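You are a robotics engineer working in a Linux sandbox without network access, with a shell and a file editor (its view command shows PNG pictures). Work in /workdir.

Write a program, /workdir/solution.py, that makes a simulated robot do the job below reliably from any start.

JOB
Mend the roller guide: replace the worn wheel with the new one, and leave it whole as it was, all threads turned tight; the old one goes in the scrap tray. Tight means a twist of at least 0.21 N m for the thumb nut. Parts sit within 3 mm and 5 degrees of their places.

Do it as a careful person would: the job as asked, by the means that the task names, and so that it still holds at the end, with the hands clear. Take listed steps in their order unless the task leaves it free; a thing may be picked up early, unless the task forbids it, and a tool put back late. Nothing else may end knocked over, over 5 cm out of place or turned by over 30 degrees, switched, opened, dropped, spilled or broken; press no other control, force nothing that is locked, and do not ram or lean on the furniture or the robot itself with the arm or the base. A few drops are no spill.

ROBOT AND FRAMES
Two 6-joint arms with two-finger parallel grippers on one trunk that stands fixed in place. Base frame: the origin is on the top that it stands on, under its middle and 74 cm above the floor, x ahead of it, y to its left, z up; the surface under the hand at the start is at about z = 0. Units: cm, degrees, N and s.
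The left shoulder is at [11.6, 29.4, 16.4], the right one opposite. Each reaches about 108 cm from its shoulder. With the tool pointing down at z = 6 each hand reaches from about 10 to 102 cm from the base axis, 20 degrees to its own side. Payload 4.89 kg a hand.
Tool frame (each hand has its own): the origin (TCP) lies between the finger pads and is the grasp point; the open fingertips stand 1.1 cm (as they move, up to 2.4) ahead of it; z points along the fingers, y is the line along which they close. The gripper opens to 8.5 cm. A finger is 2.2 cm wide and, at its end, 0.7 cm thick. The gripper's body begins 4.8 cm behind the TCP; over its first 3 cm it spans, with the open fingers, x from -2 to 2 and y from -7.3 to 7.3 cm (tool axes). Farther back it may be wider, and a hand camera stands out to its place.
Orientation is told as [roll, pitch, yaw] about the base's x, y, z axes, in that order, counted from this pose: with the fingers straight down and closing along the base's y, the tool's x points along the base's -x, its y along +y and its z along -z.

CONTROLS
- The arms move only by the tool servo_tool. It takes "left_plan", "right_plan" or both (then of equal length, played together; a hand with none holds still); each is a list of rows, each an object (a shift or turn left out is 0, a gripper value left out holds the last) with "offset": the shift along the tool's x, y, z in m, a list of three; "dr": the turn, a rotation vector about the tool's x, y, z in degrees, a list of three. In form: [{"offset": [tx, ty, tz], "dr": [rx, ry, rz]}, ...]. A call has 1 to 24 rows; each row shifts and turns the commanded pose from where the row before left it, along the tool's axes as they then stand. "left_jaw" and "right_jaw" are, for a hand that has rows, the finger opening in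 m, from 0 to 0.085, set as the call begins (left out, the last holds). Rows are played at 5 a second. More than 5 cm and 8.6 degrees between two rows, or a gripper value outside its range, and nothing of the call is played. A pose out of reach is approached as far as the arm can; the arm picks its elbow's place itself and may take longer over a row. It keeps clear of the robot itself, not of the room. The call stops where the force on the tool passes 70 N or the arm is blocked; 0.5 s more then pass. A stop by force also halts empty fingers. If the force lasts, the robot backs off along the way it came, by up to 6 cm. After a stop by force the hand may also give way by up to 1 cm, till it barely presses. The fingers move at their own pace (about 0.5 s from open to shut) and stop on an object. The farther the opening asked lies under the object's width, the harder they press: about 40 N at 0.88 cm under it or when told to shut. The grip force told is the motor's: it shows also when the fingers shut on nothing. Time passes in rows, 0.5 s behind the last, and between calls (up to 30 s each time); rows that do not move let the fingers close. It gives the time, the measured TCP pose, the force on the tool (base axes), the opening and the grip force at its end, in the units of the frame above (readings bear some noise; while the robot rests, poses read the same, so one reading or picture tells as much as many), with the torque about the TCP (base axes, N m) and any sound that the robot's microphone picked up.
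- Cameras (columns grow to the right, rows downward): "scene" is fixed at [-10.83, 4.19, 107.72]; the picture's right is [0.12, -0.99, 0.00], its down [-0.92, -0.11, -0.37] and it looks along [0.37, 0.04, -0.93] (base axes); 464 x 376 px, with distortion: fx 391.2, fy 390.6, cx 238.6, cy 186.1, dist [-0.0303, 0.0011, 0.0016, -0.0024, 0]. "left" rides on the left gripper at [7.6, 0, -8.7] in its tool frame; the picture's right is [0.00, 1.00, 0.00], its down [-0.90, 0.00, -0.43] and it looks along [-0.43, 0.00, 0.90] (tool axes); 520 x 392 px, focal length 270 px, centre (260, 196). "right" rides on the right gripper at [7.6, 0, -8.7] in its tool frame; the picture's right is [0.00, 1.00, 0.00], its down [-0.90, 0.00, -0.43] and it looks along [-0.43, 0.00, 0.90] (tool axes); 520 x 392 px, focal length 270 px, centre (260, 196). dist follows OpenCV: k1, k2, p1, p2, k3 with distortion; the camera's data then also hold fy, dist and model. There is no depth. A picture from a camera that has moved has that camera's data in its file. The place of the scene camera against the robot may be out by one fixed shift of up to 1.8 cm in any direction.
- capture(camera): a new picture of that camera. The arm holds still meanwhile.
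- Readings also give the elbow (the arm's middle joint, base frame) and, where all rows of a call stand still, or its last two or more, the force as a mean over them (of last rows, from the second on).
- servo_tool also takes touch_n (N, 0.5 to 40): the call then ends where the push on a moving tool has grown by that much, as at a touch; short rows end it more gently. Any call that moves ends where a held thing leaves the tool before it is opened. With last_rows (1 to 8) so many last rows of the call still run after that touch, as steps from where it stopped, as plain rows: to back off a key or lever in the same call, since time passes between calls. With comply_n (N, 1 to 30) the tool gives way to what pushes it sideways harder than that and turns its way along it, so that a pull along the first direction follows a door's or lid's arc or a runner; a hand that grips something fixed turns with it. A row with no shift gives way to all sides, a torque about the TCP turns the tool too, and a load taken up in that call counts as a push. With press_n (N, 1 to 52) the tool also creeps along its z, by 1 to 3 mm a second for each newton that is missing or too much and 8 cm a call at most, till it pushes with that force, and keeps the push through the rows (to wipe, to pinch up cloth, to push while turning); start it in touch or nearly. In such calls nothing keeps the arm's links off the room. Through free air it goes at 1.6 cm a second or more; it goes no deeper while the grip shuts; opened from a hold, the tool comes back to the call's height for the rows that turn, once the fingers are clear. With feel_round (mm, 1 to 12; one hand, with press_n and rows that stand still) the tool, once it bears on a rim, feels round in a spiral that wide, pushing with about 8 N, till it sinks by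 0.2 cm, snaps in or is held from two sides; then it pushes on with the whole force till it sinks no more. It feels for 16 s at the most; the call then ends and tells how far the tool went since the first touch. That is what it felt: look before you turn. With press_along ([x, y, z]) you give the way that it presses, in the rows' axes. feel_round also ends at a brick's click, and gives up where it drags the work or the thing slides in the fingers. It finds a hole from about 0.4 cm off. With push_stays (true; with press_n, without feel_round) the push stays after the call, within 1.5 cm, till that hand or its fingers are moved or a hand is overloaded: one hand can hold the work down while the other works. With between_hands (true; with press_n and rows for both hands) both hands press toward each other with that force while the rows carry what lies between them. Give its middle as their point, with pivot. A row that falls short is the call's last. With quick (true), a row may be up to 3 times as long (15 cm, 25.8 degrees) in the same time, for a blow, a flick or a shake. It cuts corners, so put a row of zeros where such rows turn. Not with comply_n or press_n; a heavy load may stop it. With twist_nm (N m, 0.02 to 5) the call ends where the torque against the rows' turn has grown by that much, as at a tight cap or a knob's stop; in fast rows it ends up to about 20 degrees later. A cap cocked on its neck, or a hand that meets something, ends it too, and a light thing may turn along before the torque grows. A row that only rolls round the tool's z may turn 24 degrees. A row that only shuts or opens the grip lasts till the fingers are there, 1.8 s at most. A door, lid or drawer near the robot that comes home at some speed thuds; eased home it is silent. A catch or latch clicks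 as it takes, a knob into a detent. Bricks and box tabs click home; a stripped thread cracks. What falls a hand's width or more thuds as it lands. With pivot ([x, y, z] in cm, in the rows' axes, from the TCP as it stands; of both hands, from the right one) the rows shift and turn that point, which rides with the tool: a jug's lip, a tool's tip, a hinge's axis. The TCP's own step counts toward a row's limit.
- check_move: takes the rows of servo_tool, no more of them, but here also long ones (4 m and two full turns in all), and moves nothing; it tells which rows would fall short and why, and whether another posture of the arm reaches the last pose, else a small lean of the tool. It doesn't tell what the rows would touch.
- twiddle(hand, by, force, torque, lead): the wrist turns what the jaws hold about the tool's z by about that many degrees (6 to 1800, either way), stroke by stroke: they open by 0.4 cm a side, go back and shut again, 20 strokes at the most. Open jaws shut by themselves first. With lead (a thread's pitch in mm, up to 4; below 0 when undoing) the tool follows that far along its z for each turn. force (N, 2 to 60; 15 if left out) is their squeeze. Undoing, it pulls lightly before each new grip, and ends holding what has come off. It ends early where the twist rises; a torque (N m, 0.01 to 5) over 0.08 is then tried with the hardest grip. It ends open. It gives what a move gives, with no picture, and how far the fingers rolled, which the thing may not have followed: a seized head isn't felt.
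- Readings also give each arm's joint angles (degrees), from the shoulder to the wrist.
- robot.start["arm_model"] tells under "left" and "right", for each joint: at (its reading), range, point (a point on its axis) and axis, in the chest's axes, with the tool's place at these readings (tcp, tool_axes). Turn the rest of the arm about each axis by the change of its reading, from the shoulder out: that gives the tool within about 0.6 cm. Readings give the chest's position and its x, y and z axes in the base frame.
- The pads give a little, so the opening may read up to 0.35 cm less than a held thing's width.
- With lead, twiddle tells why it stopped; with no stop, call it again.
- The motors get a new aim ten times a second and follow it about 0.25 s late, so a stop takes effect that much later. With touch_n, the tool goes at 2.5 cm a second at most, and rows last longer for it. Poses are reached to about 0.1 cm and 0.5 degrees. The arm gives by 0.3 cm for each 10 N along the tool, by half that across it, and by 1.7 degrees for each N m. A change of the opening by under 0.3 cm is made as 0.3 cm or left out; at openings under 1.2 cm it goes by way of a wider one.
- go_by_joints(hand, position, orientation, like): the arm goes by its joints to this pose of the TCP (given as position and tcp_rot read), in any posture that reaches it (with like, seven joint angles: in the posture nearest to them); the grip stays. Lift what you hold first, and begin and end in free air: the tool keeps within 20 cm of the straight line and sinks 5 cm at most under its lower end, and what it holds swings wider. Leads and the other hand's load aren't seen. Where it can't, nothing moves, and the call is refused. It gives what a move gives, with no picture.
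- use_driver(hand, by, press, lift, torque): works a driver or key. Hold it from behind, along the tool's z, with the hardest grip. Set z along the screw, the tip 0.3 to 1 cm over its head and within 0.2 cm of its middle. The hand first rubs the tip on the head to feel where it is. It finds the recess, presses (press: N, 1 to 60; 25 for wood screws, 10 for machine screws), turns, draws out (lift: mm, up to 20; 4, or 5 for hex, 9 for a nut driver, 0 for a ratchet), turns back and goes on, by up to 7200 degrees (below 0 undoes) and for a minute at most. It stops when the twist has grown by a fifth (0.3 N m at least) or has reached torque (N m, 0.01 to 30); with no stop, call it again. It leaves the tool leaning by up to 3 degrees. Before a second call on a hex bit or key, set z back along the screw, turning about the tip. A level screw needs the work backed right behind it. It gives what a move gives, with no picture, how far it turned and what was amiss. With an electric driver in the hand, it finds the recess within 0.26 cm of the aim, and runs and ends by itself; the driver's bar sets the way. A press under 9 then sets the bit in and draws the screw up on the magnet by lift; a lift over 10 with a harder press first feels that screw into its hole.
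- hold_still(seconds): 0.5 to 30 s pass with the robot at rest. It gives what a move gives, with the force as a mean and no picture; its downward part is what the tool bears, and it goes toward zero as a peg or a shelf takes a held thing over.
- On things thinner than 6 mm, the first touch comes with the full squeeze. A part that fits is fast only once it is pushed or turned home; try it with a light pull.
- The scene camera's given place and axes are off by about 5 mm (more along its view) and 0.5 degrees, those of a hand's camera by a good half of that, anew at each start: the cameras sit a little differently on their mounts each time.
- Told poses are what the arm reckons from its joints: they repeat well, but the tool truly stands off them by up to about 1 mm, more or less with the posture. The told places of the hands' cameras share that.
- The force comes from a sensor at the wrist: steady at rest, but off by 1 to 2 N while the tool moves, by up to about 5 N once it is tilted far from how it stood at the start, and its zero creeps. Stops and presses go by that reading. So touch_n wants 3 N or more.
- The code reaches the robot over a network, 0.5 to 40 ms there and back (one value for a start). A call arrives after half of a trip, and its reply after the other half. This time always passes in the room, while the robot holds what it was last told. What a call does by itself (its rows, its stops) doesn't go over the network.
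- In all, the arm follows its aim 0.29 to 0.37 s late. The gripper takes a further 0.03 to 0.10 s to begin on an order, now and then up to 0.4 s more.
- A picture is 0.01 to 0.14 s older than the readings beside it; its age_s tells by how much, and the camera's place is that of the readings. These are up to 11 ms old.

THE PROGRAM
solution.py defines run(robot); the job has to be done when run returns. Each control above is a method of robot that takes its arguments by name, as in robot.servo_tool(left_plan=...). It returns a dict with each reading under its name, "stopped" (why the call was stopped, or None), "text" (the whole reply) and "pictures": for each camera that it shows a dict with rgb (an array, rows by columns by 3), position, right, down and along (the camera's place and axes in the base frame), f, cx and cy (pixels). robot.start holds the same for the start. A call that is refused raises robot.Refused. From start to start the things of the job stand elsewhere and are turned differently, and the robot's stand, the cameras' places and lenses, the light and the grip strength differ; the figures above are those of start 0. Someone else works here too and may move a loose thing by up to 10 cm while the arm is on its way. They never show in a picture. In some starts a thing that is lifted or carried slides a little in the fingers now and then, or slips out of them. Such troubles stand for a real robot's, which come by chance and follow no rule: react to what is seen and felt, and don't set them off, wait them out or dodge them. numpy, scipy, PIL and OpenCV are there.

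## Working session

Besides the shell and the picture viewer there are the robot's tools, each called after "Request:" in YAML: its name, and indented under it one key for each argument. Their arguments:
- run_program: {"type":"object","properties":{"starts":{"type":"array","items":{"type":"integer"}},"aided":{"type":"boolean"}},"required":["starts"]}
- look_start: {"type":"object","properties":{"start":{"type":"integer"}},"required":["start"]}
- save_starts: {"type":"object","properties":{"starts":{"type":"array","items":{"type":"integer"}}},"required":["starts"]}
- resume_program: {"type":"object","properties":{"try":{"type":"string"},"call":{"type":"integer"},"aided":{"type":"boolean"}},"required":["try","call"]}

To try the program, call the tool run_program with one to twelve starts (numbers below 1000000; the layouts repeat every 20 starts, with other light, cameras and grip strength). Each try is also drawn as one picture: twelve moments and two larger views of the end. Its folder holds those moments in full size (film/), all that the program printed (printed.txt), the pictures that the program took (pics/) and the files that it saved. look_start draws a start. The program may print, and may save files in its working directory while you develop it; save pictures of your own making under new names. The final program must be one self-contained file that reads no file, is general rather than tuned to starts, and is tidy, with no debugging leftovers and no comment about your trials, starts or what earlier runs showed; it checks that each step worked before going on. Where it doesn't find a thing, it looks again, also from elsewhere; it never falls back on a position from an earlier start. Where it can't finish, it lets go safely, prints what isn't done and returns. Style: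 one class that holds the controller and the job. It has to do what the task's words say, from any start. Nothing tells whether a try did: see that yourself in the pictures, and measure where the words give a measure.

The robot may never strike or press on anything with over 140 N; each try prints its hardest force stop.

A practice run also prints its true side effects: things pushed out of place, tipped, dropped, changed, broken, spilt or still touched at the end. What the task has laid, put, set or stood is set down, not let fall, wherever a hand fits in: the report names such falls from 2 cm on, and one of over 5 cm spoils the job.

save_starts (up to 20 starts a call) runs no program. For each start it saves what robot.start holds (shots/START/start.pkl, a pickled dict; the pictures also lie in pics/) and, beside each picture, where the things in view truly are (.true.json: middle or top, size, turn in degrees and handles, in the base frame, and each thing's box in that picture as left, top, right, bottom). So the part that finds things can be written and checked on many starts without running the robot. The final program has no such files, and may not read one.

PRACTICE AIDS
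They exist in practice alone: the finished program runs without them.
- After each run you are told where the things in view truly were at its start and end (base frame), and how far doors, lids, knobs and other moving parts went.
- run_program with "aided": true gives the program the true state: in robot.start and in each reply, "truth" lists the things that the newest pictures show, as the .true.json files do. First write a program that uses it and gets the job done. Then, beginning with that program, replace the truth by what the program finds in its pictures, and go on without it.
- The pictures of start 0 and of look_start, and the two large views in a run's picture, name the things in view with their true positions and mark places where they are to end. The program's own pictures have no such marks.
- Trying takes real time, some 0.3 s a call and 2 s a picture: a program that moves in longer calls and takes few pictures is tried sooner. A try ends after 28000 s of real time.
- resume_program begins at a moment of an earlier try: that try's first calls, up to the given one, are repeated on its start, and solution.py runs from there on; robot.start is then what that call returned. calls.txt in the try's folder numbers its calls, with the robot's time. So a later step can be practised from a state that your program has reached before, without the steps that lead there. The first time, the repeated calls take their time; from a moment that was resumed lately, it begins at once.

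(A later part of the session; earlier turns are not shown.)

```bash
cd /workdir; sed -n 760,1245p dev/core.py
```

```text
    def tread_shades(self, view):
        """How orange each wheel's tread is against the others, by pin and level."""
        shades = np.zeros((3, 2))
        for i, along in enumerate(PINS):
            for j, z in enumerate((LOWER_SEAT, UPPER_SEAT)):
                rim, normals = self.circle(2.6, 1.1, 36)
                rim = rim + self.on_guide(along, z)
                facing = normals @ (self.guide.axes[:, 1] * np.sign((view.eye - rim[0]) @ self.guide.axes[:, 1]))
                rgb = self.sample(view.rgb, self.project(view, rim[facing > 0.85])[None])[0]
                shades[i, j] = np.median(rgb[:, 0] - rgb[:, 2])
        return shades / np.median(shades, axis=0)

    def worn_seat(self, view):
        shades = self.tread_shades(view)
        if (shades < 0.6).sum() != 1:
            raise RuntimeError('no single worn wheel is to be seen')
        pin, level = np.unravel_index(shades.argmin(), shades.shape)
        return PINS[pin], (LOWER_SEAT, UPPER_SEAT)[level]

    def sits_right(self, part, view):
        """Is the part on the guide, level and at its height? The spacer is judged by touch alone."""
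        if part.kind == 'spacer':
            return True
        part.point, part.axes = self.on_guide(*part.seat), self.guide.axes
        found = self.match([view], part, [0.15, 0.15, 0.5, 0, 2 * (part.kind == 'bar'), 0.5 * (part.kind == 'bar')])
        return (found.score > 0.25 and np.linalg.norm(found.point - part.point) < 0.3
                and found.axes[2, 2] > np.cos(np.radians(1.2)))

    def sight(self, views, thing):
        """Look for a thing standing on the table; notes its pose if it is in one of the pictures."""
        long = thing.size[0] > thing.size[1]
        known = 90.0 if thing.axes is None else self.yaw_of(thing.axes)
        seeds = [(view, blob.point, blob.yaw) for view in views for blob in self.blobs(view, thing)]
        if thing.point is not None:
            seeds += [(view, thing.point * [1, 1, 0], known) for view in views]
        if thing is self.tray:
            seeds += [(view, point, yaw + 90) for view, point, yaw in seeds]
        best, best_merit = None, -np.inf
        for view, point, yaw in seeds:
            axes = self.turned(self.nearest(yaw, 180, known) if long else known)
            found = self.match([view], thing, [2, 2, 0, 0, 0, 5 * long], at=(point, axes), around='table', reach=12)
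            if thing is self.guide:
                rims = np.vstack([self.circle(2.2, UPPER_SEAT + 2.2)[0] + [along, 0, 0] for along in PINS])
                pixels = self.project(view, found.point + rims @ found.axes.T)[None]
                found.score *= self.sample(view.colours['orange'], pixels).mean() > 0.1
            merit = found.score - (0 if long or thing.point is None else np.linalg.norm(found.point - thing.point) / 20)
            if found.score > thing.enough and merit > best_merit:
                best, best_merit = found, merit
        if best:
            thing.point, thing.axes, thing.lost = best.point, best.axes, False
        return best is not None

    def blobs(self, view, thing):
        """The patches that have a thing's colour and about its size, and belong to nothing else known."""
        mask = (view.colours[thing.colour] > 0.5).astype(np.uint8)
        for other in self.things:
            if other.kind in LOOK_ALIKES.get(thing.kind, ()) and not (other is thing or other.lost or self.guide.lost):
                cv2.fillConvexPoly(mask, self.silhouette(view, other), 0)
        for step, width in ((cv2.MORPH_OPEN, 3), (cv2.MORPH_CLOSE, 5)):
            mask = cv2.morphologyEx(mask, step, np.ones((width, width), np.uint8))
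        least = 0.7 * thing.size[:2] * [1.0, 0.45 if thing.hold else 1.0]
        blobs = []
        for contour in cv2.findContours(mask, cv2.RETR_LIST, cv2.CHAIN_APPROX_NONE)[0]:
            rays = np.c_[(contour[:, 0] - view.centre) / view.focal, np.ones(len(contour))] @ view.axes
            if len(contour) < 16 or rays[:, 2].max() > -0.2 or cv2.contourArea(contour, True) > 0:
                continue
            height = 0.6 * thing.size[2]
            points = view.eye + rays * ((height - view.eye[2]) / rays[:, 2:])
            middle, sides, yaw = cv2.minAreaRect(points[:, :2].astype(np.float32))
            size, ray = np.sort(sides)[::-1], np.array([*middle, height]) - view.eye
            if np.all(size > least) and np.all(size < thing.size[:2] + 1.0 + thing.size[2]):
                blobs.append(SimpleNamespace(point=np.array([*middle, 0.0]), yaw=yaw + 90 * (sides[1] > sides[0]),
                                             length=size[0], ray=ray / np.linalg.norm(ray), outline=contour[:, 0]))
        return blobs

    def silhouette(self, view, thing):
        """The part of a picture that a known thing may cover."""
        point, axes = (self.on_guide(*thing.seat), self.guide.axes) if thing.mounted else (thing.point, thing.axes)
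        if thing is self.guide:
            shape = np.vstack([self.rectangle(31.6, 7.0, z)[0] for z in (0.0, 1.6)]
                              + [self.rectangle(30.6, 3.4, NUT_SEAT + 1.0)[0]])
        else:
            shape = self.drum(thing.size[0] / 2 + 0.3, 0.0, thing.size[2] + 0.2)
        return cv2.convexHull(np.int32(np.clip(self.project(view, point + shape @ axes.T), -3000, 3000)))

    def see_in_hand(self):
        """How the held part seems to lie in the tool's axes, or None if the picture does not tell."""
        part = self.held
        found = self.match([self.look()], part, [0.2, 0.03, 0.5, 0, 3, 0], at=self.held_pose(), reach=12)
        tcp, tool = self.tool()
        return (tool.T @ (found.point - tcp), tool.T @ found.axes) if found.score > 0.3 else None

    # ------------------------------------------------------------------ pictures

    def look(self):
        view = self.digest(self.robot.capture(camera=self.hand)['pictures'][self.hand])
        table = cv2.morphologyEx(view.colours['table'], cv2.MORPH_OPEN, np.ones((7, 7), np.uint8))
        self.bare |= self.sample(table, self.project(view, self.map_cells())) > 0.7
        return view

    def digest(self, picture):
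        """A picture with its camera, and soft masks of colours as judged against the green table."""
        rgb = np.asarray(picture['rgb'], np.float32)
        soft = cv2.GaussianBlur(rgb, (0, 0), 0.9) + 6
        red, blue = np.log(soft[..., 0] / soft[..., 1]), np.log(soft[..., 2] / soft[..., 1])
        green = (red + blue < -0.22) & (np.abs(red - blue) < 0.4) & (soft[..., 1] > 45)
        table = np.median(soft[green], axis=0) if green.sum() > 500 else np.float32([102, 120, 96])
        red, blue = red - np.log(table[0] / table[1]), blue - np.log(table[2] / table[1])
        light = (soft / table * np.float32([0.85, 1.0, 0.8])).max(axis=2)

        def ramp(values, none, full):
            return np.clip((values - none) / (full - none), 0, 1)

        tint = np.abs(red - blue)
        warm = ramp(red - blue, 0.3, 0.5) * ramp(red, 0.25, 0.4)
        crimson = ramp(blue + 0.4 * red, 0.2, 0.32) * ramp(red, 0.5, 0.7)
        colours = {
            'table': ramp(red + blue, 0.24, 0.14) * ramp(tint, 0.19, 0.13)
            * ramp(light, 0.25, 0.35) * ramp(light, 1.9, 1.6),
            'pale': ramp(red + blue, 0.16, 0.28) * ramp(tint, 0.36, 0.24) * ramp(light, 0.3, 0.45),
            'blue': ramp(blue - red, 0.25, 0.42) * ramp(blue, 0.3, 0.42),
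            'red': warm * crimson,
            'orange': warm * (1 - crimson) * ramp(light, 0.6, 0.8),
            'brown': ramp(red - blue, 0.2, 0.35) * (1 - crimson) * ramp(light, 1.0, 0.8),
        }
        colours['black'] = (1 - colours['table']) * ramp(tint, 0.4, 0.25) * ramp(light, 1.1, 0.85)
        colours['assembly'] = np.minimum(sum(colours[name] for name in ('pale', 'blue', 'orange', 'brown')),
                                         1 - cv2.dilate(colours['red'], np.ones((9, 9), np.uint8)))
        view = SimpleNamespace(
            rgb=cv2.GaussianBlur(rgb, (0, 0), 0.7), colours=colours, focal=picture['f'],
            centre=np.array([picture['cx'], picture['cy']]),
            told=(np.array(picture['position']), np.array([picture[k] for k in ('right', 'down', 'along')])))
        view.eye, view.axes = self.camera(view, self.mount[self.hand])
        return view

    def camera(self, view, mount):
        eye, axes = view.told
        return eye + mount[:3] @ axes, self.rotation(mount[3:]).T @ axes

    def project(self, view, points, mount=None):
        eye, axes = (view.eye, view.axes) if mount is None else self.camera(view, mount)
        seen = (points - eye) @ axes.T
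        return view.centre + view.focal * seen[..., :2] / np.maximum(seen[..., 2:], 0.01)

    @staticmethod
    def colour(view, name):
        return 1 - view.colours[name[4:]] if name.startswith('not ') else view.colours[name]

    @staticmethod
    def sample(image, pixels):
        pixels = np.clip(pixels, -10, 2000).astype(np.float32)
        return cv2.remap(image.astype(np.float32), pixels[..., 0], pixels[..., 1], cv2.INTER_LINEAR)

    def outlines(self, thing, eye, around):
        """A thing's edges seen from eye, in its own axes: points, normals, colours within and without."""
        def solid(points, normals, depth):
            near = np.sum((eye - points) * normals, axis=1) > 0
            return points - depth * near[:, None] * UP, normals

        def knob(shift):
            points, normals = self.circle(1.545, 2.32)
            return (*solid(points + shift, normals, 1.18), 'blue', around or 'not blue')

        if thing.kind == 'guide':
            lines = [(*self.rectangle(31.0, 6.36, 1.35), 'pale', 'table')]
            if not self.mount[self.hand].any():
                around = None
                lines += [(*self.rectangle(30.1, 2.85, BAR_SEAT + 1.25), 'pale', 'not pale')]
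                lines += [knob([along, 0.0, NUT_SEAT]) for along in STUDS]
            return lines
        if thing.kind == 'tray':
            return [(*solid(*self.rectangle(*thing.size), thing.size[2]), 'red', 'not red')]
        if thing.kind == 'nut':
            return [knob(0.0)]
        if thing.kind == 'bar':
            rim, normals = self.circle(0.55, 1.2, 12)
            holes = np.vstack([rim + [along, 0.0, 0.0] for along in PINS])
            return [(*self.rectangle(30.1, 2.85, 1.25), 'pale', around or 'not pale'),
                    (holes, -np.tile(normals, (3, 1)), 'pale', 'anything')]
        around = around or 'not ' + thing.colour
        if thing.kind == 'spacer':
            return [(*solid(*self.circle(1.1, 1.8), 1.8), 'black', around)]
        lines = [(*solid(*self.circle(2.555, 2.1), 1.75), thing.colour, around)]
        if thing.kind == 'wheel':
            lines.append((*self.circle(1.5, 2.23), 'not orange', 'orange'))
        return lines

    def edges(self, view, mount, points, across, inner, outer, reach):
        """Search across an outline for the step from one colour to the other, to a part of a pixel."""
        pixels = self.project(view, points, mount)
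        along = self.project(view, points + 0.01 * across, mount) - pixels
        normals = along[:, ::-1] * [-1, 1] / (np.linalg.norm(along, axis=1, keepdims=True) + 1e-9)
        steps = np.arange(-reach - 3, reach + 3.1, 0.5)
        lines = pixels[:, None] + steps[:, None] * normals[:, None]
        slope = 2 * np.linalg.norm(np.gradient(self.sample(view.rgb, lines), axis=1), axis=2)
        suits = self.sample(self.colour(view, inner), lines)[:, :-12]
        if outer != 'anything':
            suits = suits * self.sample(self.colour(view, outer), lines)[:, 12:]
        each, best = np.arange(len(points)), np.argmax(suits * np.sqrt(slope[:, 6:-6]), axis=1)
        peak = slope[each[:, None], best[:, None] + np.arange(3, 10)]
        peak = (peak - peak.min(axis=1, keepdims=True)) ** 2 + 1e-6
        distance = steps[best + 6] + peak @ np.arange(-1.5, 1.6, 0.5) / peak.sum(axis=1)
        shown = np.all((lines > 1) & (lines < np.array(view.rgb.shape[1::-1]) - 2), axis=(1, 2))
        good = shown & (suits[each, best] > 0.4) & (slope[each, best + 6] > 3)
        return (pixels + distance[:, None] * normals)[good], normals[good], points[good]

    def match(self, views, thing, loose, mount=(0.0,) * 6, at=None, around=None, reach=8):
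        """Fit a thing's outlines to the edges in the views.

        loose and mount tell how far its pose (shift and turn in its own axes) and the camera's seat
        may be expected to differ. The score is the share of the outlines that lies on edges.
        """
        point, axes = at or (thing.point, thing.axes)
        spread = np.array([*loose, *mount], float)
        free = np.diag(spread)[spread > 0]
        guess = np.zeros(len(free))

        def posed(guess):
            change = guess @ free
            return point + axes @ change[:3], axes @ self.rotation(change[3:6]), self.mount[self.hand] + change[6:]

        def misses(guess):
            origin, frame, seat = posed(guess)
            return np.concatenate([np.sum((self.project(view, origin + local @ frame.T, seat) - pixels) * normals, 1)
                                   for view, pixels, normals, local in pairs])

        for reach in (reach, reach / 2, 3, 2):
            origin, frame, seat = posed(guess)
            pairs, total = [], 0
            for view in views:
                for local, normals, inner, outer in self.outlines(thing, (view.eye - origin) @ frame, around):
                    pixels, across, points = self.edges(view, seat, origin + local @ frame.T,
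                                                        np.cross(UP, normals) @ frame.T, inner, outer, reach)
                    pairs.append((view, pixels, across, (points - origin) @ frame))
                    total += len(local)
            miss = misses(guess)
            slopes = np.stack([misses(guess + 1e-3 * unit) - miss for unit in np.eye(len(free))], axis=1) / 1e-3
            step = np.zeros(len(free))
            for width in (reach, reach / 2, reach / 4, reach / 4, reach / 4):
                weighted = slopes.T / (1 + ((miss + slopes @ step) / width) ** 2)
                step = -np.linalg.solve(weighted @ slopes + np.eye(len(free)), weighted @ miss + guess)
            guess = guess + step
        origin, frame, seat = posed(guess)
        return SimpleNamespace(point=origin, axes=frame, mount=seat, score=np.sum(np.abs(misses(guess)) < 1.0) / total)

    # ------------------------------------------------------------------ moving

    def play(self, rows, jaw=None, **options):
        """Play rows with the working hand; True if a touch or twist that was asked for ended them."""
        if jaw is not None:
            options[f'{self.hand}_jaw'] = jaw / 100
        for first in range(0, len(rows), 24):
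            self.state = self.robot.servo_tool(**{f'{self.hand}_plan': rows[first:first + 24]}, **options)
            if self.held and self.width() < self.empty:
                part, self.held = self.held, None
                part.point = self.tool()[0] * [1, 1, 0]
                part.mounted = self.over_pin(part, part.point, 2.0)
                part.lost = not part.mounted
                raise self.Mishap('it slipped out of the fingers')
            if self.state['stopped']:
                if options.keys() & {'touch_n', 'twist_nm', 'feel_round'}:
                    return True
                self.knocks += 1
                raise (self.Mishap if self.knocks < 3 else RuntimeError)(f'the arm stopped ({self.state["stopped"]})')
        return False

    def set_jaw(self, opening):
        self.play([STILL], opening)

    def row(self, offset, turn=(0.0, 0.0, 0.0)):
        return {'offset': [float(v) / 100 for v in offset], 'dr': [float(v) for v in turn]}

    def rows_through(self, poses):
        rows = []
        for (point, axes), (next_point, next_axes) in zip([self.tool()] + poses, poses):
            rows.append(self.row(axes.T @ (next_point - point),
                                 Rotation.from_matrix(axes.T @ next_axes).as_rotvec(degrees=True)))
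        return rows

    def roll(self, angle, step, pitch=0.0):
        """Rows that roll the tool, clockwise seen from above, following a thread of that pitch."""
        count = int(np.ceil(abs(angle) / step))
        return [self.row(UP * pitch * angle / count / 360, UP * angle / count) for _ in range(count)]

    def shift(self, legs, step, **options):
        """Shift the hand along straight legs, given in base axes, by rows of at most that length."""
        rows, axes = [], self.tool()[1]
        for leg, step in zip(legs, np.broadcast_to(step, len(legs))):
            count = int(np.ceil(np.linalg.norm(leg) / step))
            rows += [self.row(axes.T @ leg / count) for _ in range(count)]
        return self.play(rows, **options)

    def lower(self, height, touch, gently=()):
        """Go down to that height until a touch, slowly near the heights where one is expected."""
        top = self.tool()[0][2]
        cuts = np.unique(np.clip([height, top] + [z + d for z in gently for d in (-0.5, 0.7)], height, top))[::-1]
        steps = [0.15 if any(-0.5 < (a + b) / 2 - z < 0.7 for z in gently) else 0.5 for a, b in zip(cuts, cuts[1:])]
        touched = self.shift([drop * UP for drop in np.diff(cuts)], steps, touch_n=touch)
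        return touched or self.tool()[0][2] > height + 0.3

    def rise(self, height=HOVER):
        if height > self.tool()[0][2] + 0.3:
            self.shift([(height - self.tool()[0][2]) * UP], 2.5)

    def lean(self, pitch):
        """Pitch the hand about the line along which it closes; the camera's side goes up."""
        axes = self.turned(self.yaw()) @ self.rotation([0.0, pitch, 0.0]) @ DOWN
        if axes[:, 2] @ self.tool()[1][:, 2] < np.cos(np.radians(3.0)):
            self.settle(self.tool()[0], axes)

    def straight(self, point, axes, step, share=1.0):
        """Poses on the straight way to a pose, or on that share of the way."""
        now, frame = self.tool()
        turn = Rotation.from_matrix(frame.T @ axes).as_rotvec(degrees=True)
        count = int(max(np.linalg.norm(point - now) / step, np.linalg.norm(turn) / 8.4)) + 1
        return [(now + (point - now) * t, frame @ self.rotation(turn * t))
                for t in share * np.arange(1, count + 1) / count]

    def settle(self, point, axes):
        """Go straight to a pose nearby and correct what the arm falls short of."""
        for share in (1.0, 0.7, 0.7, 0.7, 0.7):
            now, frame = self.tool()
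            if (np.linalg.norm((point - now) * [1, 1, 0.5]) < 0.05
                    and Rotation.from_matrix(frame.T @ axes).magnitude() < np.radians(0.35)):
                return
            self.play(self.rows_through(self.straight(point, axes, 2.0, share)) + [STILL] * 2)
        if np.linalg.norm(point - self.tool()[0]) > 0.3:
            raise self.Mishap('the hand does not get to its place')

    def route(self, point, yaw, step, turn):
        """Legs (points and yaws) of a way round the arm's base; a part is carried as low as is safe."""
        start, base = self.tool()[0], self.arm(self.hand)[0]
        ends = np.array([[np.linalg.norm(p[:2] - base), np.arctan2(*(p[:2] - base)[::-1]), p[2], a]
                         for p, a in ((start, self.yaw()), (point, yaw))])
        length = np.linalg.norm((ends[1] - ends[0]) * [1.0, ends[:, 0].max(), 0.0, 0.3])
        radius, angle, floor, yaws = np.linspace(*ends, int(length / 1.2) + 2).T
        radius = np.minimum(radius, (max(start[0], point[0], AHEAD) - base[0]) / np.maximum(np.cos(angle), 0.01))
        flat = np.c_[base + radius[:, None] * np.c_[np.cos(angle), np.sin(angle)], 0 * radius]
        shape = self.body(self.held, self.width())
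        margin = min(1.5, self.gaps(self.placed(shape, [start, point], ends[:, 3]))[1].min() - 0.6)
        needed, sweep = np.zeros(len(flat)), self.placed(shape, flat, yaws)
        for z in np.arange(4.0, TALL + 7.0, 1.5):
            near, tall = self.gaps(sweep + z * UP)
            needed[(near < 1.0) | (tall < margin)] = z + 1.5
        needed[[0, -1]] = np.maximum(needed[[0, -1]], ends[:, 2])
        way = np.linspace(0.0, length, len(flat))
        slopes = needed - 1.3 * np.maximum(np.abs(way - way[:, None]) - 2.0, 0.0)
        heights = np.maximum(slopes.max(axis=1), min(floor.min(), self.held.hold + 4.0) if self.held else floor)
        path = np.c_[flat[:, :2], heights, yaws]
        legs = []
        for leg in (np.array([[*start, yaws[0]], path[0]]), path, np.array([path[-1], [*point, yaw]])):
            moves = np.diff(leg, axis=0)
            effort = np.r_[0.0, np.cumsum(np.maximum(np.linalg.norm(moves[:, :3], axis=1) / step,
                                                     np.abs(moves[:, 3]) / turn))]
            if effort[-1] > 0.01:
                marks = np.linspace(0.0, effort[-1], int(effort[-1]) + 2)[1:]
                poses = np.array([np.interp(marks, effort, values) for values in leg.T]).T
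                legs.append((poses[:, :3], poses[:, 3]))
        return legs

    def go(self, point, yaw, opening=None):
        """Travel to a point with the fingers down. The yaw counts on through whole turns."""
        point = np.array(point, float)
        if opening is not None and abs(opening - self.width()) < 0.3:
            opening = None
        for points, yaws in self.route(point, yaw, 4.4, 7.8):
            first, *rest = zip(points, self.turned(yaws) @ DOWN)
            self.play(self.rows_through(self.straight(*first, 4.9) + rest), opening)
            opening = None
        self.play([STILL], opening)
        if np.linalg.norm(self.tool()[0] - point) > 1.5:
            raise self.Mishap('the hand does not get to its place')

    def can_reach(self, point, yaw, pitch=0.0, above=7.0):
        """Can the hand travel to a place above that point, pitch there and come down?"""
        legs = self.route(point + above * UP, yaw, 25.0, 60.0)
        poses = [(p, self.turned(a) @ DOWN) for points, yaws in legs for p, a in zip(points, yaws)]
        poses += [(point + z * UP, self.turned(yaw) @ self.rotation([0.0, pitch, 0.0]) @ DOWN) for z in (above, 0.0)]
        reply = self.robot.check_move(**{f'{self.hand}_plan': self.rows_through(poses)})
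        return 'every row is in reach' in reply['text']

    def use(self, hand):
        """Make that hand the working one; the other swings back out of its way."""
        if hand != self.hand:
            base = self.arm(self.hand)[0]
            rest = np.array([*(base + [-33.0, 23.0 * np.sign(base[1])]), 62.0])
            self.go(rest, self.heading(rest))
            self.hand = hand

    # ------------------------------------------------------------------ readings and geometry

    def tool(self):
        angles = self.state[f'{self.hand}_tcp_rot']
        return (np.array(self.state[f'{self.hand}_position'], float),
                Rotation.from_euler('xyz', angles, degrees=True).as_matrix() @ DOWN)

    def yaw(self):
        joints = self.state[f'{self.hand}_joint angles']
        rolled = (joints[0] - joints[6]) * (1 if self.hand == 'right' else -1)
        return self.nearest(self.yaw_of(self.tool()[1] @ DOWN), 360, rolled)

    def width(self):
        return self.state[f'{self.hand}_gripper_width']

    def force(self):
        if f'{self.hand}_mean force' not in self.state:
            self.play([STILL] * 2)
        return np.array(self.state[f'{self.hand}_mean force'], float)

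    def twist(self):
        """The torque against tightening."""
        return self.state[f'{self.hand}_wrist_torque'][2]

    def held_pose(self):
        (tcp, axes), (offset, lie) = self.tool(), self.held.grasp
        return tcp + axes @ offset, axes @ lie

    def arm(self, hand):
        """Where an arm stands, and how far its tool lies to the left of the arm's plane."""
        model = self.robot.start['arm_model'][hand]
        base = np.array(model['point'][0])
        return base[:2] + self.robot.start['chest position'][:2], (model['tcp'] - base) @ model['axis'][1]

    def in_reach(self, hand, points, reach=REACH):
        radius = np.linalg.norm(points[..., :2] - self.arm(hand)[0], axis=-1)
        return (radius > reach[0]) & (radius < reach[1])

    def heading(self, point, hand=None):
        """The yaw at which the wrist is in the middle of its roll, with the hand at that point."""
        base, aside = self.arm(hand or self.hand)
        x, y = (point[..., :2] - base).T
        return np.degrees(np.arctan2(y, x) - np.arcsin(np.clip(aside / np.hypot(x, y), -1, 1)))

    def within_roll(self, yaw, point):
        middle = self.heading(point)
        return np.clip(self.nearest(yaw, 360, middle), middle - 170, middle + 170)

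    def on_guide(self, along, height, aside=0.0):
        return self.guide.point + self.guide.axes @ [along, aside, height]

    @staticmethod
    def thing(kind, name, seat=None):
        """seat: its place along the guide and the height of its underside there."""
        size, colour, hold, opening = KINDS[kind]
        return SimpleNamespace(kind=kind, name=name, size=np.array(size), colour=colour, hold=hold, opening=opening,
                               enough={'guide': 0.3, 'tray': 0.15}.get(kind, 0.45), seat=seat, mounted=seat is not None,
                               lost=seat is None, point=None, axes=None, spot=None, grasp=None, seen=None, tried=[])

    @staticmethod
    def circle(radius, height, count=48):
        angles = np.arange(count) * 2 * np.pi / count
        normals = np.c_[np.cos(angles), np.sin(angles), np.zeros(count)]
        return radius * normals + height * UP, normals

    def drum(self, radius, bottom, top):
        return np.vstack([self.circle(radius, height, 24)[0] for height in (bottom, top)])

    @staticmethod
    def rectangle(length, width, height):
        points, normals = [], []
        for normal, out, span in (((1, 0, 0), length, width), ((0, 1, 0), width, length),
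                                  ((-1, 0, 0), length, width), ((0, -1, 0), width, length)):
            steps = np.linspace(0.4 - span / 2, span / 2 - 0.4, int(8 + 1.5 * span))[:, None]
            points.append(np.multiply(normal, out / 2) + steps * np.cross(UP, normal) + height * UP)
            normals.append(np.tile(normal, (len(steps), 1)))
        return np.vstack(points), np.vstack(normals)

    @staticmethod
    def rotation(vector):
        return Rotation.from_rotvec(vector, degrees=True).as_matrix()

    def turned(self, yaw):
        return self.rotation(np.multiply.outer(yaw, UP))

    @staticmethod
    def yaw_of(axes):
        return np.degrees(np.arctan2(axes[1, 0], axes[0, 0]))

    @staticmethod
    def nearest(angle, period, to):
        return angle + period * np.round((to - angle) / period)


def run(robot):
    GuideMender(robot).run()
```

```bash
cd /workdir; cat dev/debug.py; cat dev/exp_slip.py; cat dev/lr.py; cat dev/lg.py; cat dev/ed.py; ls runs
```

```text
# ---- development wrapper
import traceback as _tb, pickle as _pk
_T = []
_L = open('log.txt', 'w')
np.set_printoptions(precision=2, suppress=True, linewidth=200)
def _w(*a):
    _L.write(' '.join(str(x) for x in a) + '\n'); _L.flush()
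class _Proxy:
    def __init__(s, r):
        s._r = r; s.start = r.start; s.Refused = r.Refused; s.n = 0; s.m = None
    def __getattr__(s, name):
        f = getattr(s._r, name)
        def g(**k):
            s.n += 1
            try:
                st = f(**k)
            except s.Refused as e:
                _w('  #', s.n, name, 'REFUSED', e); raise
            h = s.m.hand
            if name == 'check_move':
                _w('  #', s.n, 'check', st['text'][:200].replace('\n', ' | ')); return st
            if name == 'capture':
                _w('  #', s.n, 'capture')
                for t in st.get('truth', []):
                    hd = s.m.held
                    if hd and 'centre' in t and np.linalg.norm(np.array(t['centre']) - s.m.tool()[0]) < 4.0:
                        p, R = s.m.tool()
                        _w('     TRUE held', t['name'], R.T @ (np.array(t['centre']) - p), 'tilt', t.get('tilt'), 'yaw', t['yaw'])
                _T.append((s.n, s.m.tool(), s.m.held and s.m.held.name, st.get('truth'), dict(s.m.mount), st['pictures'][h]['position']))
                _pk.dump(_T, open('truth.pkl', 'wb'))
                s.truth = st.get('truth', [])
                return st
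            o = {a: b for a, b in k.items() if not a.endswith('_plan')}
            n = len(k.get(h + '_plan', []))
            known = ('time_s', 'left', 'right', 'chest')
            extra = [l[:160] for l in st['text'].split('\n') if l and not l.startswith(known) and 'as much as was asked' not in l]
            _w('  #', s.n, st['time_s'], h[0], n, o or '', st[h + '_position'], st[h + '_tcp_rot'], 'F', st.get(h + '_mean force') or st[h + '_contact_force'],
               'T', st[h + '_wrist_torque'], 'w', st[h + '_gripper_width'], st[h + '_gripper_force'], 'STOP' if st['stopped'] else '', extra or '')
            return st
        return g
def _nm(a):
    return getattr(a, 'name', None) or ('view' if isinstance(a, SimpleNamespace) else a)
def _wrap(name, res):
    f = getattr(GuideMender, name)
    def g(self, *a, **k):
        if not res: _w(name, *[_nm(x) for x in a], k or '')
        r = f(self, *a, **k)
        if res: _w('   >', name, *res(self, a, r))
        return r
    setattr(GuideMender, name, g)
for _n in 'set_aside scrap fit final_check back_off withdraw pick_up slide_off close_in park put_in_tray set_down present slide_on unscrew screw_on start_thread tighten locate_guide calibrate set_upright drag_clear'.split():
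    _wrap(_n, None)
_wrap('sight', lambda m, a, r: (a[1].name, r, a[1].point, None if a[1].axes is None else round(m.yaw_of(a[1].axes), 2)))
_wrap('match', lambda m, a, r: (a[1].name, r.point, Rotation.from_matrix(r.axes).as_euler('xyz', degrees=True), round(r.score, 2)) + ((r.mount,) if len(a[0]) > 1 else ()))
_wrap('see_in_hand', lambda m, a, r: (None if r is None else (r[0], Rotation.from_matrix(r[1] @ DOWN).as_rotvec(degrees=True)), 'grasp', m.held.grasp[0]))
_wrap('choose_spot', lambda m, a, r: (a[0].name, a[0].spot))
_NAMES = {'nut': 'thumb nut', 'bar': 'tie bar', 'wheel': 'wheel', 'worn wheel': 'worn wheel', 'spacer': 'black spacer'}
def _near(m, part, p):
    T = [t for t in getattr(m.robot, 'truth', []) if t['name'] == _NAMES[part.kind] and np.linalg.norm((np.array(t['centre']) - p)[:2]) < 4]
    return [(t['centre'], t['tilt'], t['yaw']) for t in T]
_wrap('examine', lambda m, a, r: (a[0].name, a[1], r and (r.middle, r.tilt, r.way, len(r.views)), 'TRUE', _near(m, a[0], a[1])))
_wrap('resting_pose', lambda m, a, r: (r,))
_E = []
_ex = GuideMender.examine
def _examine(self, part, point):
    n = len(_T); r = _ex(self, part, point)
    _E.append((part.kind, point, [t[5] for t in _T[n:]], self.hand, dict(self.mount), _near(self, part, point),
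               [t for t in self.things if t is not part]))
    _pk.dump(_E, open('exam.pkl', 'wb'))
    return r
GuideMender.examine = _examine
_wrap('has_room', lambda m, a, r: (r,))
_wrap('tread_shades', lambda m, a, r: (r.ravel(),))
for _n in 'sits_right holds_fast grasp_yaw twist ease'.split():
    _wrap(_n, lambda m, a, r: (r,))
_print = print
def print(*a):
    _w('PRINT', *a)
    if not a[0].startswith('Done'): _print(*a)
def run(robot):
    p = _Proxy(robot); p.m = m = GuideMender(p)
    try:
        m.run()
    except Exception:
        _w(_tb.format_exc()); _print(_tb.format_exc()[-700:])

def run(robot):
    import zlib
    rng = np.random.default_rng(zlib.crc32(robot.start['text'].encode()) + 1)
    p = _Proxy(robot); p.m = m = GuideMender(p)
    done = set(); play = GuideMender.play; go = GuideMender.go; state = {'go': False, 'phase': 0}
    def go2(self, *a, **k):
        state['go'] = True
        try: return go(self, *a, **k)
        finally: state['go'] = False
    def play2(self, rows, jaw=None, **o):
        part = self.held
        if part and state['go'] and len(rows) > 3 and not part.lost:
            if part.kind == 'worn wheel': state['phase'] = 1
            key = (part.name, state['phase'])
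            if key not in done:
                done.add(key)
                if rng.random() < 0.6:
                    f = rng.uniform(0, 0.6) if state['phase'] == 0 or part.kind == 'worn wheel' else rng.uniform(0.3, 0.9)
                    k = min(int(f * len(rows)), 8) if f < 0.3 else int(f * len(rows))
                    if k: play(self, rows[:k])
                    _w('DROP', part.name, self.tool()[0])
                    self.held = None
                    play(self, rows[k:k + 2], part.size[1] + 0.8)
                    self.held = part
                    return play(self, [STILL], part.size[1] - 0.7)
        return play(self, rows, jaw, **o)
    GuideMender.go, GuideMender.play = go2, play2
    global _print
    pr = _print
    _print = lambda *a: pr(a[0][:110]) if 'slipped' not in a[0] else None
    try:
        m.run()
    except Exception:
        _w(_tb.format_exc()); pr(_tb.format_exc()[-500:])
import sys,re,glob
d=sorted(glob.glob('/workdir/runs/*'+sys.argv[1]))[-1]
L=open(d+'/log.txt').read().split('\n')
def c(l): return re.sub(r"np\.float64|np\.int64|array|right_|'|\s+(?=\s)|0{6,}\d|9{6,}\d",'',l).replace(', ',',')[:200]
n=0
for l in L:
    m=re.match(r'  # (\d+)',l)
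    if m: n=m.group(1)
    if re.search(r'^DROP|> examine|^RECOVERED|^FAILED|^PRINT|^set_upright|^drag_clear|has_room False|REFUSED',l):
        print(n,c(l) if not l.startswith('set_up') and not l.startswith('drag') else l[:12])
#!/usr/bin/env python3
"""lg.py run [from_pattern [n]] : compact log"""
import sys,re,glob
d=sorted(glob.glob('/workdir/runs/*'+sys.argv[1]))[-1]
L=open(d+'/log.txt').read().split('\n')
def c(l): return re.sub(r"np\.float64|right_|'|\s+(?=\s)|0{6,}\d|9{6,}\d",'',l).replace(', ',',')[:230]
if len(sys.argv)==2:
    print('\n'.join(c(l) for l in L if not l.startswith('  #') and '> match' not in l and not re.match(r'locate_guide|close_in|set_down|   > (ease False|holds_fast True|sight roller guide True|spot_is_free True)',l) or 'STOP [' in l or 'heard' in l))
else:
    a=sys.argv[2]; n=int(sys.argv[3]) if len(sys.argv)>3 else 30; k=int(sys.argv[4]) if len(sys.argv)>4 else 0
    i=[j for j,l in enumerate(L) if re.search(a,l)][k]
    print('\n'.join(c(l) for l in (L[i:i+n] if n>0 else L[max(0,i+n):i+2])))
class Ed:
    def __init__(s,p='/workdir/dev/core.py'): s.p=p; s.s=open(p).read()
    def rep(s,a,b,n=1):
        assert s.s.count(a)==n,(s.s.count(a),a)
        s.s=s.s.replace(a,b)
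    def between(s,start,end,new):
        i=s.s.index(start); j=s.s.index(end,i); s.s=s.s[:i]+new+s.s[j:]
    def save(s): open(s.p,'w').write(s.s); compile(s.s,s.p,'exec')
002_start1
003_start1
004_start0
004_start14
004_start15
004_start19
005_start7
006_start7
007_start7
008_start0
008_start10
008_start12
008_start13
008_start16
008_start18
008_start2
008_start3
008_start5
008_start6
008_start8
008_start9
009_start7
010_start0
010_start1
010_start7
011_start12
011_start13
011_start14
011_start17
011_start19
011_start2
011_start3
011_start4
011_start5
011_start6
011_start8
011_start9
012_start0
012_start1
012_start10
012_start11
012_start13
012_start15
012_start16
012_start18
012_start3
012_start5
012_start6
012_start8
013_start0
013_start12
013_start13
013_start14
013_start17
013_start2
013_start4
013_start5
013_start7
013_start9
014_start20
014_start21
014_start22
014_start25
014_start27
014_start29
014_start30
014_start32
014_start34
014_start35
014_start36
014_start38
015_start40
015_start42
015_start44
015_start45
015_start47
015_start49
015_start52
015_start53
015_start54
015_start57
016_start14
017_start14
018_start14
019_start14
```

```bash
cd /workdir; cat dev/core.py dev/debug.py dev/exp_slip.py > solution.py; python -m py_compile solution.py && echo ok; rm -rf __pycache__
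```

```text
ok
```

Request:
run_program:
  starts: [62,65,67,69,74,60,63,71]
  aided: true

```text
start 62: the program ran to its end; ended at 1255 s after 847 calls; force stops 0; side effects: lg high1 on the floor; lg worn was dropped, not set down; lg low1 was dropped, not set down; lg high1 was dropped, not set down; picture: runs/020_start62/film.png
truly, at the start (base frame, cm): wheel middle [31.5, 12.4, 3.0], turned -90.0 degrees; wheel middle [31.5, 12.4, 7.0], turned -90.0 degrees; wheel middle [17.6, 13.4, 1.1], turned 179.0 degrees; wheel middle [31.5, 5.0, 7.0], turned -90.0 degrees; wheel middle [31.5, -2.4, 3.0], turned -90.0 degrees; wheel middle [31.5, -2.4, 7.0], turned -90.0 degrees; tie bar middle [31.5, 5.0, 8.8], turned -90.0 degrees; thumb nut middle [31.5, 18.2, 10.6], turned -90.0 degrees; thumb nut middle [31.5, -8.2, 10.6], turned -90.0 degrees; worn wheel middle [31.5, 5.0, 3.0], turned -90.0 degrees; scrap top [32.8, -23.5, 0.4], turned -122.0 degrees; leaflet middle [62.5, -2.3, 13.3], turned -105.0 degrees; scrap tray middle [32.8, -23.5, 1.8], turned -122.0 degrees; guide base middle [31.5, 5.0, 5.1], turned -90.0 degrees
truly, at the end (base frame, cm): wheel middle [31.4, 12.4, 3.0], turned -90.0 degrees; wheel middle [31.4, 12.4, 7.0], turned -90.0 degrees; wheel middle [31.5, 5.0, 3.0], turned -96.0 degrees; black spacer middle [31.5, 5.0, 5.0], turned 0.0 degrees; wheel middle [31.4, -2.4, 3.0], turned -90.0 degrees; wheel middle [31.4, -2.4, 7.0], turned -90.0 degrees; tie bar middle [44.5, 7.0, 0.6], turned -90.0 degrees; thumb nut middle [32.5, 29.6, 1.2], turned -26.0 degrees; thumb nut middle [17.5, -12.5, 1.2], turned -50.0 degrees; worn wheel middle [32.5, -23.3, 1.5], turned 92.0 degrees; scrap top [32.8, -23.5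, 0.4], turned -122.0 degrees; guide base middle [31.4, 5.0, 5.1], turned -90.0 degrees; leaflet middle [62.5, -2.3, 13.3], turned -105.0 degrees; scrap tray middle [32.8, -23.5, 1.8], turned -122.0 degrees
With the new wheel: the fingers met something.
With the upper wheel: the fingers did not get it.
With the upper wheel: the fingers did not get it.
With the upper wheel: the fingers did not get it.
With the upper wheel: the fingers did not get it.
With the upper wheel: the fingers did not get it.
With the upper wheel: the fingers did not get it.
Stopped: too many mishaps with the upper wheel. Not done: fit the upper wheel; fit the tie bar; fit the thumb

start 65: the program ran to its end; ended at 1011 s after 707 calls; force stops 0; side effects: lg low1 is still touched; picture: runs/020_start65/film.png
truly, at the start (base frame, cm): wheel middle [21.5, 17.4, 3.0], turned -90.0 degrees; wheel middle [21.5, 17.4, 7.0], turned -90.0 degrees; wheel middle [10.7, 20.5, 1.1], turned -76.0 degrees; wheel middle [21.5, 10.0, 7.0], turned -90.0 degrees; wheel middle [21.5, 2.6, 3.0], turned -90.0 degrees; wheel middle [21.5, 2.6, 7.0], turned -90.0 degrees; tie bar middle [21.5, 10.0, 8.8], turned -90.0 degrees; thumb nut middle [21.5, 23.2, 10.6], turned -90.0 degrees; thumb nut middle [21.5, -3.2, 10.6], turned -90.0 degrees; worn wheel middle [21.5, 10.0, 3.0], turned -90.0 degrees; scrap top [10.6, -12.1, 0.4], turned -90.0 degrees; leaflet middle [43.6, 1.3, 13.3], turned -97.0 degrees; guide base middle [21.5, 10.0, 5.1], turned -90.0 degrees
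truly, at the end (base frame, cm): wheel middle [21.5, 17.2, 7.0], turned -90.0 degrees; wheel middle [14.7, 16.3, 13.9], turned -54.0 degrees; black spacer middle [22.0, -12.5, 0.9], turned -90.0 degrees; wheel middle [10.8, 9.7, 1.1], turned -178.0 degrees; wheel middle [21.6, 2.4, 3.0], turned -90.0 degrees; black spacer middle [21.6, 2.4, 5.0], turned -90.0 degrees; wheel middle [21.7, 2.3, 7.0], turned -90.0 degrees; tie bar middle [32.5, -29.1, 0.6], turned -60.0 degrees; thumb nut middle [32.5, 31.1, 1.2], turned -171.0 degrees; worn wheel middle [10.9, -11.8, 1.5], turned 91.0 degrees; scrap top [10.6, -12.1, 0.4], turned -90.0 degrees; guide base middle [21.6, 9.8, 5.1], turned -90.0 degrees; scrap tray middle [10.6, -12.1, 1.8], turned -90.0 degrees; leaflet middle [43.6, 1.3, 13.3], turned -97.0 degrees
With the spacer: it is caught on something.
Stopped: there is no free place for the new wheel. Not done: fit the new wheel; fit the spacer; fit the upper 
The hand may not be clear: there is no free place for the new wheel.

start 67: the program ran to its end; ended at 661 s after 448 calls; force stops 0; side effects: none; picture: runs/020_start67/film.png
truly, at the start (base frame, cm): wheel middle [31.5, 12.4, 3.0], turned -90.0 degrees; wheel middle [31.5, 12.4, 7.0], turned -90.0 degrees; wheel middle [42.5, 22.4, 1.1], turned 74.0 degrees; wheel middle [31.5, 5.0, 7.0], turned -90.0 degrees; wheel middle [31.5, -2.4, 3.0], turned -90.0 degrees; wheel middle [31.5, -2.4, 7.0], turned -90.0 degrees; tie bar middle [31.5, 5.0, 8.8], turned -90.0 degrees; thumb nut middle [31.5, 18.2, 10.6], turned -90.0 degrees; thumb nut middle [31.5, -8.2, 10.6], turned -90.0 degrees; worn wheel middle [31.5, 5.0, 3.0], turned -90.0 degrees; scrap top [33.4, -24.2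, 0.4], turned -69.0 degrees; leaflet middle [55.3, -4.2, 13.3], turned -93.0 degrees; scrap tray middle [33.4, -24.2, 1.8], turned -69.0 degrees; guide base middle [31.5, 5.0, 5.1], turned -90.0 degrees; tape measure middle [69.0, -47.0, 3.3], turned -70.0 degrees
truly, at the end (base frame, cm): wheel middle [31.5, 12.4, 3.0], turned -90.0 degrees; wheel middle [31.5, 12.4, 7.0], turned -90.0 degrees; wheel middle [42.5, 22.4, 1.1], turned 74.0 degrees; wheel middle [31.5, 5.0, 7.0], turned -90.0 degrees; wheel middle [31.5, -2.4, 3.0], turned -90.0 degrees; wheel middle [31.5, -2.4, 7.0], turned -90.0 degrees; tie bar middle [31.5, 5.0, 8.8], turned -90.0 degrees; thumb nut middle [23.5, 17.5, 1.5], turned 1.0 degrees; thumb nut middle [11.4, -14.0, 1.2], turned -49.0 degrees; worn wheel middle [31.5, 5.0, 3.0], turned -90.0 degrees; scrap top [33.4, -24.2, 0.4], turned -69.0 degrees; guide base middle [31.5, 5.0, 5.1], turned -90.0 degrees; leaflet middle [55.3, -4.2, 13.3], turned -93.0 degrees
Stopped: the thumb nut 2 cannot be stood upright. Not done: take off the thumb nut 2; take off the tie bar; ta

start 69: the program ran to its end; ended at 3367 s after 2413 calls; force stops 0; side effects: none; picture: runs/020_start69/film.png
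truly, at the start (base frame, cm): wheel middle [26.5, 12.4, 3.0], turned -90.0 degrees; wheel middle [26.5, 12.4, 7.0], turned -90.0 degrees; wheel middle [37.0, 27.0, 1.1], turned 0.0 degrees; wheel middle [26.5, 5.0, 7.0], turned -90.0 degrees; wheel middle [26.5, -2.4, 3.0], turned -90.0 degrees; wheel middle [26.5, -2.4, 7.0], turned -90.0 degrees; tie bar middle [26.5, 5.0, 8.8], turned -90.0 degrees; thumb nut middle [26.5, 18.2, 10.6], turned -90.0 degrees; thumb nut middle [26.5, -8.2, 10.6], turned -90.0 degrees; worn wheel middle [26.5, 5.0, 3.0], turned -90.0 degrees; scrap top [20.5, -28.8, 0.4], turned -66.0 degrees; leaflet middle [48.1, -4.4, 13.3], turned -99.0 degrees; guide base middle [26.5, 5.0, 5.1], turned -90.0 degrees
truly, at the end (base frame, cm): wheel middle [26.6, 11.8, 3.0], turned -89.0 degrees; wheel middle [26.6, 11.8, 7.0], turned -89.0 degrees; wheel middle [26.7, 4.5, 3.0], turned 79.0 degrees; wheel middle [26.6, 4.5, 7.0], turned 88.0 degrees; wheel middle [26.8, -2.9, 3.0], turned -89.0 degrees; wheel middle [26.8, -2.9, 7.0], turned -89.0 degrees; tie bar middle [26.7, 4.4, 8.8], turned -89.0 degrees; thumb nut middle [26.5, 17.7, 10.6], turned -90.0 degrees; thumb nut middle [26.9, -8.7, 10.6], turned 25.0 degrees; worn wheel middle [20.4, -29.1, 1.5], turned 71.0 degrees; scrap top [20.5, -28.8, 0.4], turned -66.0 degrees; guide base middle [26.7, 4.5, 5.1], turned -89.0 degrees; leaflet middle [48.1, -4.4, 13.3], turned -99.0 degrees
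With the spacer: it is caught on something.
With the spacer: the fingers did not get it.
With the spacer: it is caught on something.
With the worn wheel: the hand does not get to its place.
With the worn wheel: the hand does not get to its place.
The guide is mended.

start 74: the program ran to its end; ended at 1408 s after 993 calls; force stops 0; side effects: none; picture: runs/020_start74/film.png
truly, at the start (base frame, cm): wheel middle [26.5, 17.4, 3.0], turned -90.0 degrees; wheel middle [26.5, 17.4, 7.0], turned -90.0 degrees; wheel middle [26.5, 10.0, 7.0], turned -90.0 degrees; wheel middle [26.5, 2.6, 3.0], turned -90.0 degrees; wheel middle [26.5, 2.6, 7.0], turned -90.0 degrees; tie bar middle [26.5, 10.0, 8.8], turned -90.0 degrees; thumb nut middle [26.5, 23.2, 10.6], turned -90.0 degrees; thumb nut middle [26.5, -3.2, 10.6], turned -90.0 degrees; worn wheel middle [26.5, 10.0, 3.0], turned -90.0 degrees; scrap top [30.1, -16.0, 0.4], turned -86.0 degrees; leaflet middle [54.6, 22.5, 13.3], turned -94.0 degrees; scrap tray middle [30.1, -16.0, 1.8], turned -86.0 degrees
truly, at the end (base frame, cm): wheel middle [26.4, 17.4, 3.0], turned -90.0 degrees; wheel middle [26.4, 17.4, 7.0], turned -90.0 degrees; wheel middle [26.5, 10.0, 3.0], turned -160.0 degrees; black spacer middle [15.8, -3.2, 0.9], turned -90.0 degrees; wheel middle [40.0, -2.0, 1.1], turned -135.0 degrees; wheel middle [26.5, 2.6, 3.0], turned -90.0 degrees; wheel middle [26.5, 2.6, 7.0], turned -90.0 degrees; tie bar middle [13.0, 10.0, 0.6], turned -90.0 degrees; thumb nut middle [44.8, -18.8, 1.2], turned 22.0 degrees; thumb nut middle [34.0, -33.3, 1.2], turned -34.0 degrees; worn wheel middle [29.9, -15.6, 1.5], turned -155.0 degrees; scrap top [30.1, -16.0, 0.4],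 turned -86.0 degrees; guide base middle [26.5, 10.0, 5.1], turned -90.0 degrees; scrap tray middle [30.1, -16.0, 1.8], turned -86.0 degrees
With the spacer: the fingers met something.
With the spacer: the fingers met something.
With the spacer: the fingers met something.
With the spacer: the fingers met something.
With the spacer: the fingers met something.
With the spacer: the fingers met something.
Stopped: too many mishaps with the spacer. Not done: fit the spacer; fit the upper wheel; fit the tie bar; fit

start 60: the program ran to its end; ended at 1615 s after 1061 calls; force stops 0; side effects: none; picture: runs/020_start60/film.png
truly, at the start (base frame, cm): wheel middle [26.5, 17.4, 3.0], turned -90.0 degrees; wheel middle [26.5, 17.4, 7.0], turned -90.0 degrees; wheel middle [12.9, 27.8, 1.1], turned 24.0 degrees; wheel middle [26.5, 10.0, 7.0], turned -90.0 degrees; wheel middle [26.5, 2.6, 3.0], turned -90.0 degrees; wheel middle [26.5, 2.6, 7.0], turned -90.0 degrees; tie bar middle [26.5, 10.0, 8.8], turned -90.0 degrees; thumb nut middle [26.5, 23.2, 10.6], turned -90.0 degrees; thumb nut middle [26.5, -3.2, 10.6], turned -90.0 degrees; worn wheel middle [26.5, 10.0, 3.0], turned -90.0 degrees; scrap top [19.8, -21.6, 0.4], turned -93.0 degrees; leaflet middle [48.3, 18.3, 13.3], turned -75.0 degrees
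truly, at the end (base frame, cm): wheel middle [26.3, 17.3, 3.0], turned -90.0 degrees; wheel middle [26.3, 17.3, 7.0], turned -90.0 degrees; wheel middle [26.3, 9.9, 3.0], turned -169.0 degrees; wheel middle [26.3, 9.9, 7.0], turned -2.0 degrees; wheel middle [26.3, 2.6, 3.0], turned -90.0 degrees; wheel middle [26.3, 2.6, 7.0], turned -90.0 degrees; tie bar middle [26.3, 9.9, 8.8], turned -90.0 degrees; thumb nut middle [26.3, 23.1, 10.6], turned 101.0 degrees; thumb nut middle [26.3, -3.3, 10.6], turned -25.0 degrees; worn wheel middle [20.0, -21.5, 1.5], turned 34.0 degrees; scrap top [19.8, -21.6, 0.4], turned -93.0 degrees; guide base middle [26.3, 9.9, 5.1], turned -90.0 degrees; leaflet middle [48.3, 18.3, 13.3], turned -75.0 degrees; scrap tray middle [19.8, -21.6, 1.8], turned -93.0 degrees
With the new wheel: the fingers did not get it.
The guide is mended.

start 63: the program ran to its end; ended at 1798 s after 1323 calls; force stops 0; side effects: none; picture: runs/020_start63/film.png
truly, at the start (base frame, cm): wheel middle [31.5, 12.4, 3.0], turned -90.0 degrees; black spacer middle [31.5, 12.4, 5.0], turned -90.0 degrees; wheel middle [31.5, 12.4, 7.0], turned -90.0 degrees; wheel middle [27.5, 29.7, 1.1], turned -128.0 degrees; black spacer middle [31.5, 5.0, 5.0], turned -90.0 degrees; wheel middle [31.5, 5.0, 7.0], turned -90.0 degrees; wheel middle [31.5, -2.4, 3.0], turned -90.0 degrees; black spacer middle [31.5, -2.4, 5.0], turned -90.0 degrees; wheel middle [31.5, -2.4, 7.0], turned -90.0 degrees; tie bar middle [31.5, 5.0, 8.8], turned -90.0 degrees; thumb nut middle [31.5, 18.2, 10.6], turned -90.0 degrees; thumb nut middle [31.5, -8.2, 10.6], turned -90.0 degrees; worn wheel middle [31.5, 5.0, 3.0], turned -90.0 degrees;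 leaflet middle [63.1, 16.5, 13.3], turned -79.0 degrees
truly, at the end (base frame, cm): wheel middle [31.5, 12.4, 3.0], turned -90.0 degrees; black spacer middle [31.5, 12.4, 5.0], turned -90.0 degrees; wheel middle [31.5, 12.4, 7.0], turned -90.0 degrees; wheel middle [31.4, 5.0, 3.0], turned -170.0 degrees; black spacer middle [31.4, 4.9, 5.0], turned -151.0 degrees; wheel middle [31.4, 5.0, 7.0], turned 23.0 degrees; wheel middle [31.5, -2.4, 3.0], turned -90.0 degrees; black spacer middle [31.5, -2.4, 5.0], turned -90.0 degrees; wheel middle [31.5, -2.4, 7.0], turned -90.0 degrees; tie bar middle [31.4, 4.9, 8.8], turned -90.0 degrees; thumb nut middle [-0.3, 6.2, 1.5], turned 95.0 degrees; thumb nut middle [40.2, -30.4, 1.2], turned -85.0 degrees; worn wheel middle [24.0, -25.6, 1.5], turned -15.0 degrees; scrap top [23.6, -25.7, 0.4], turned -90.0 degrees; guide base middle [31.5, 5.0, 5.1], turned -90.0 degrees; leaflet middle [63.1, 16.5, 13.3], turned -79.0 degrees
With the spacer: the fingers did not get it.
With the thumb nut 2: the fingers did not get it.
With the thumb nut 2: the fingers did not get it.
With the thumb nut 2: the fingers did not get it.
With the thumb nut 2: the fingers did not get it.
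With the thumb nut 2: the fingers did not get it.
With the thumb nut 2: the fingers did not get it.
Stopped: too many mishaps with the thumb nut 2. Not done: fit the thumb nut 2; fit the thumb nut 1; check the

start 71: the program ran to its end; ended at 1927 s after 1357 calls; force stops 0; side effects: lg bar was dropped, not set down; lg low1 was dropped, not set down; lg high1 was dropped, not set down; picture: runs/020_start71/film.png
truly, at the start (base frame, cm): wheel middle [31.5, 12.4, 3.0], turned -90.0 degrees; wheel middle [31.5, 12.4, 7.0], turned -90.0 degrees; wheel middle [34.4, 31.1, 1.1], turned 79.0 degrees; wheel middle [31.5, 5.0, 7.0], turned -90.0 degrees; wheel middle [31.5, -2.4, 3.0], turned -90.0 degrees; wheel middle [31.5, -2.4, 7.0], turned -90.0 degrees; tie bar middle [31.5, 5.0, 8.8], turned -90.0 degrees; thumb nut middle [31.5, 18.2, 10.6], turned -90.0 degrees; thumb nut middle [31.5, -8.2, 10.6], turned -90.0 degrees; worn wheel middle [31.5, 5.0, 3.0], turned -90.0 degrees; scrap top [32.0, -20.8, 0.4], turned -97.0 degrees; leaflet middle [62.1, 9.9, 13.3], turned -102.0 degrees; scrap tray middle [32.0, -20.8, 1.8], turned -97.0 degrees; guide base middle [31.5, 5.0, 5.1], turned -90.0 degrees
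truly, at the end (base frame, cm): wheel middle [31.2, 12.3, 3.0], turned -90.0 degrees; wheel middle [31.2, 12.3, 7.0], turned -91.0 degrees; wheel middle [31.1, 4.9, 3.0], turned 153.0 degrees; wheel middle [31.1, 4.8, 7.0], turned -88.0 degrees; wheel middle [31.0, -2.5, 3.0], turned -91.0 degrees; black spacer middle [31.0, -2.5, 5.0], turned -91.0 degrees; wheel middle [31.0, -2.5, 7.0], turned -91.0 degrees; tie bar middle [31.2, 4.8, 8.8], turned -91.0 degrees; thumb nut middle [31.3, 18.1, 10.6], turned 78.0 degrees; thumb nut middle [31.0, -8.3, 10.6], turned -130.0 degrees; worn wheel middle [32.1, -20.0, 1.5], turned -165.0 degrees; scrap top [32.0, -20.8, 0.4], turned -97.0 degrees; guide base middle [31.2, 4.9, 5.1], turned -91.0 degrees; scrap tray middle [32.0, -20.8, 1.8], turned -97.0 degrees; leaflet middle [62.1, 9.9, 13.3], turned -102.0 degrees
With the tie bar: the fingers did not get it.
The guide is mended.
```

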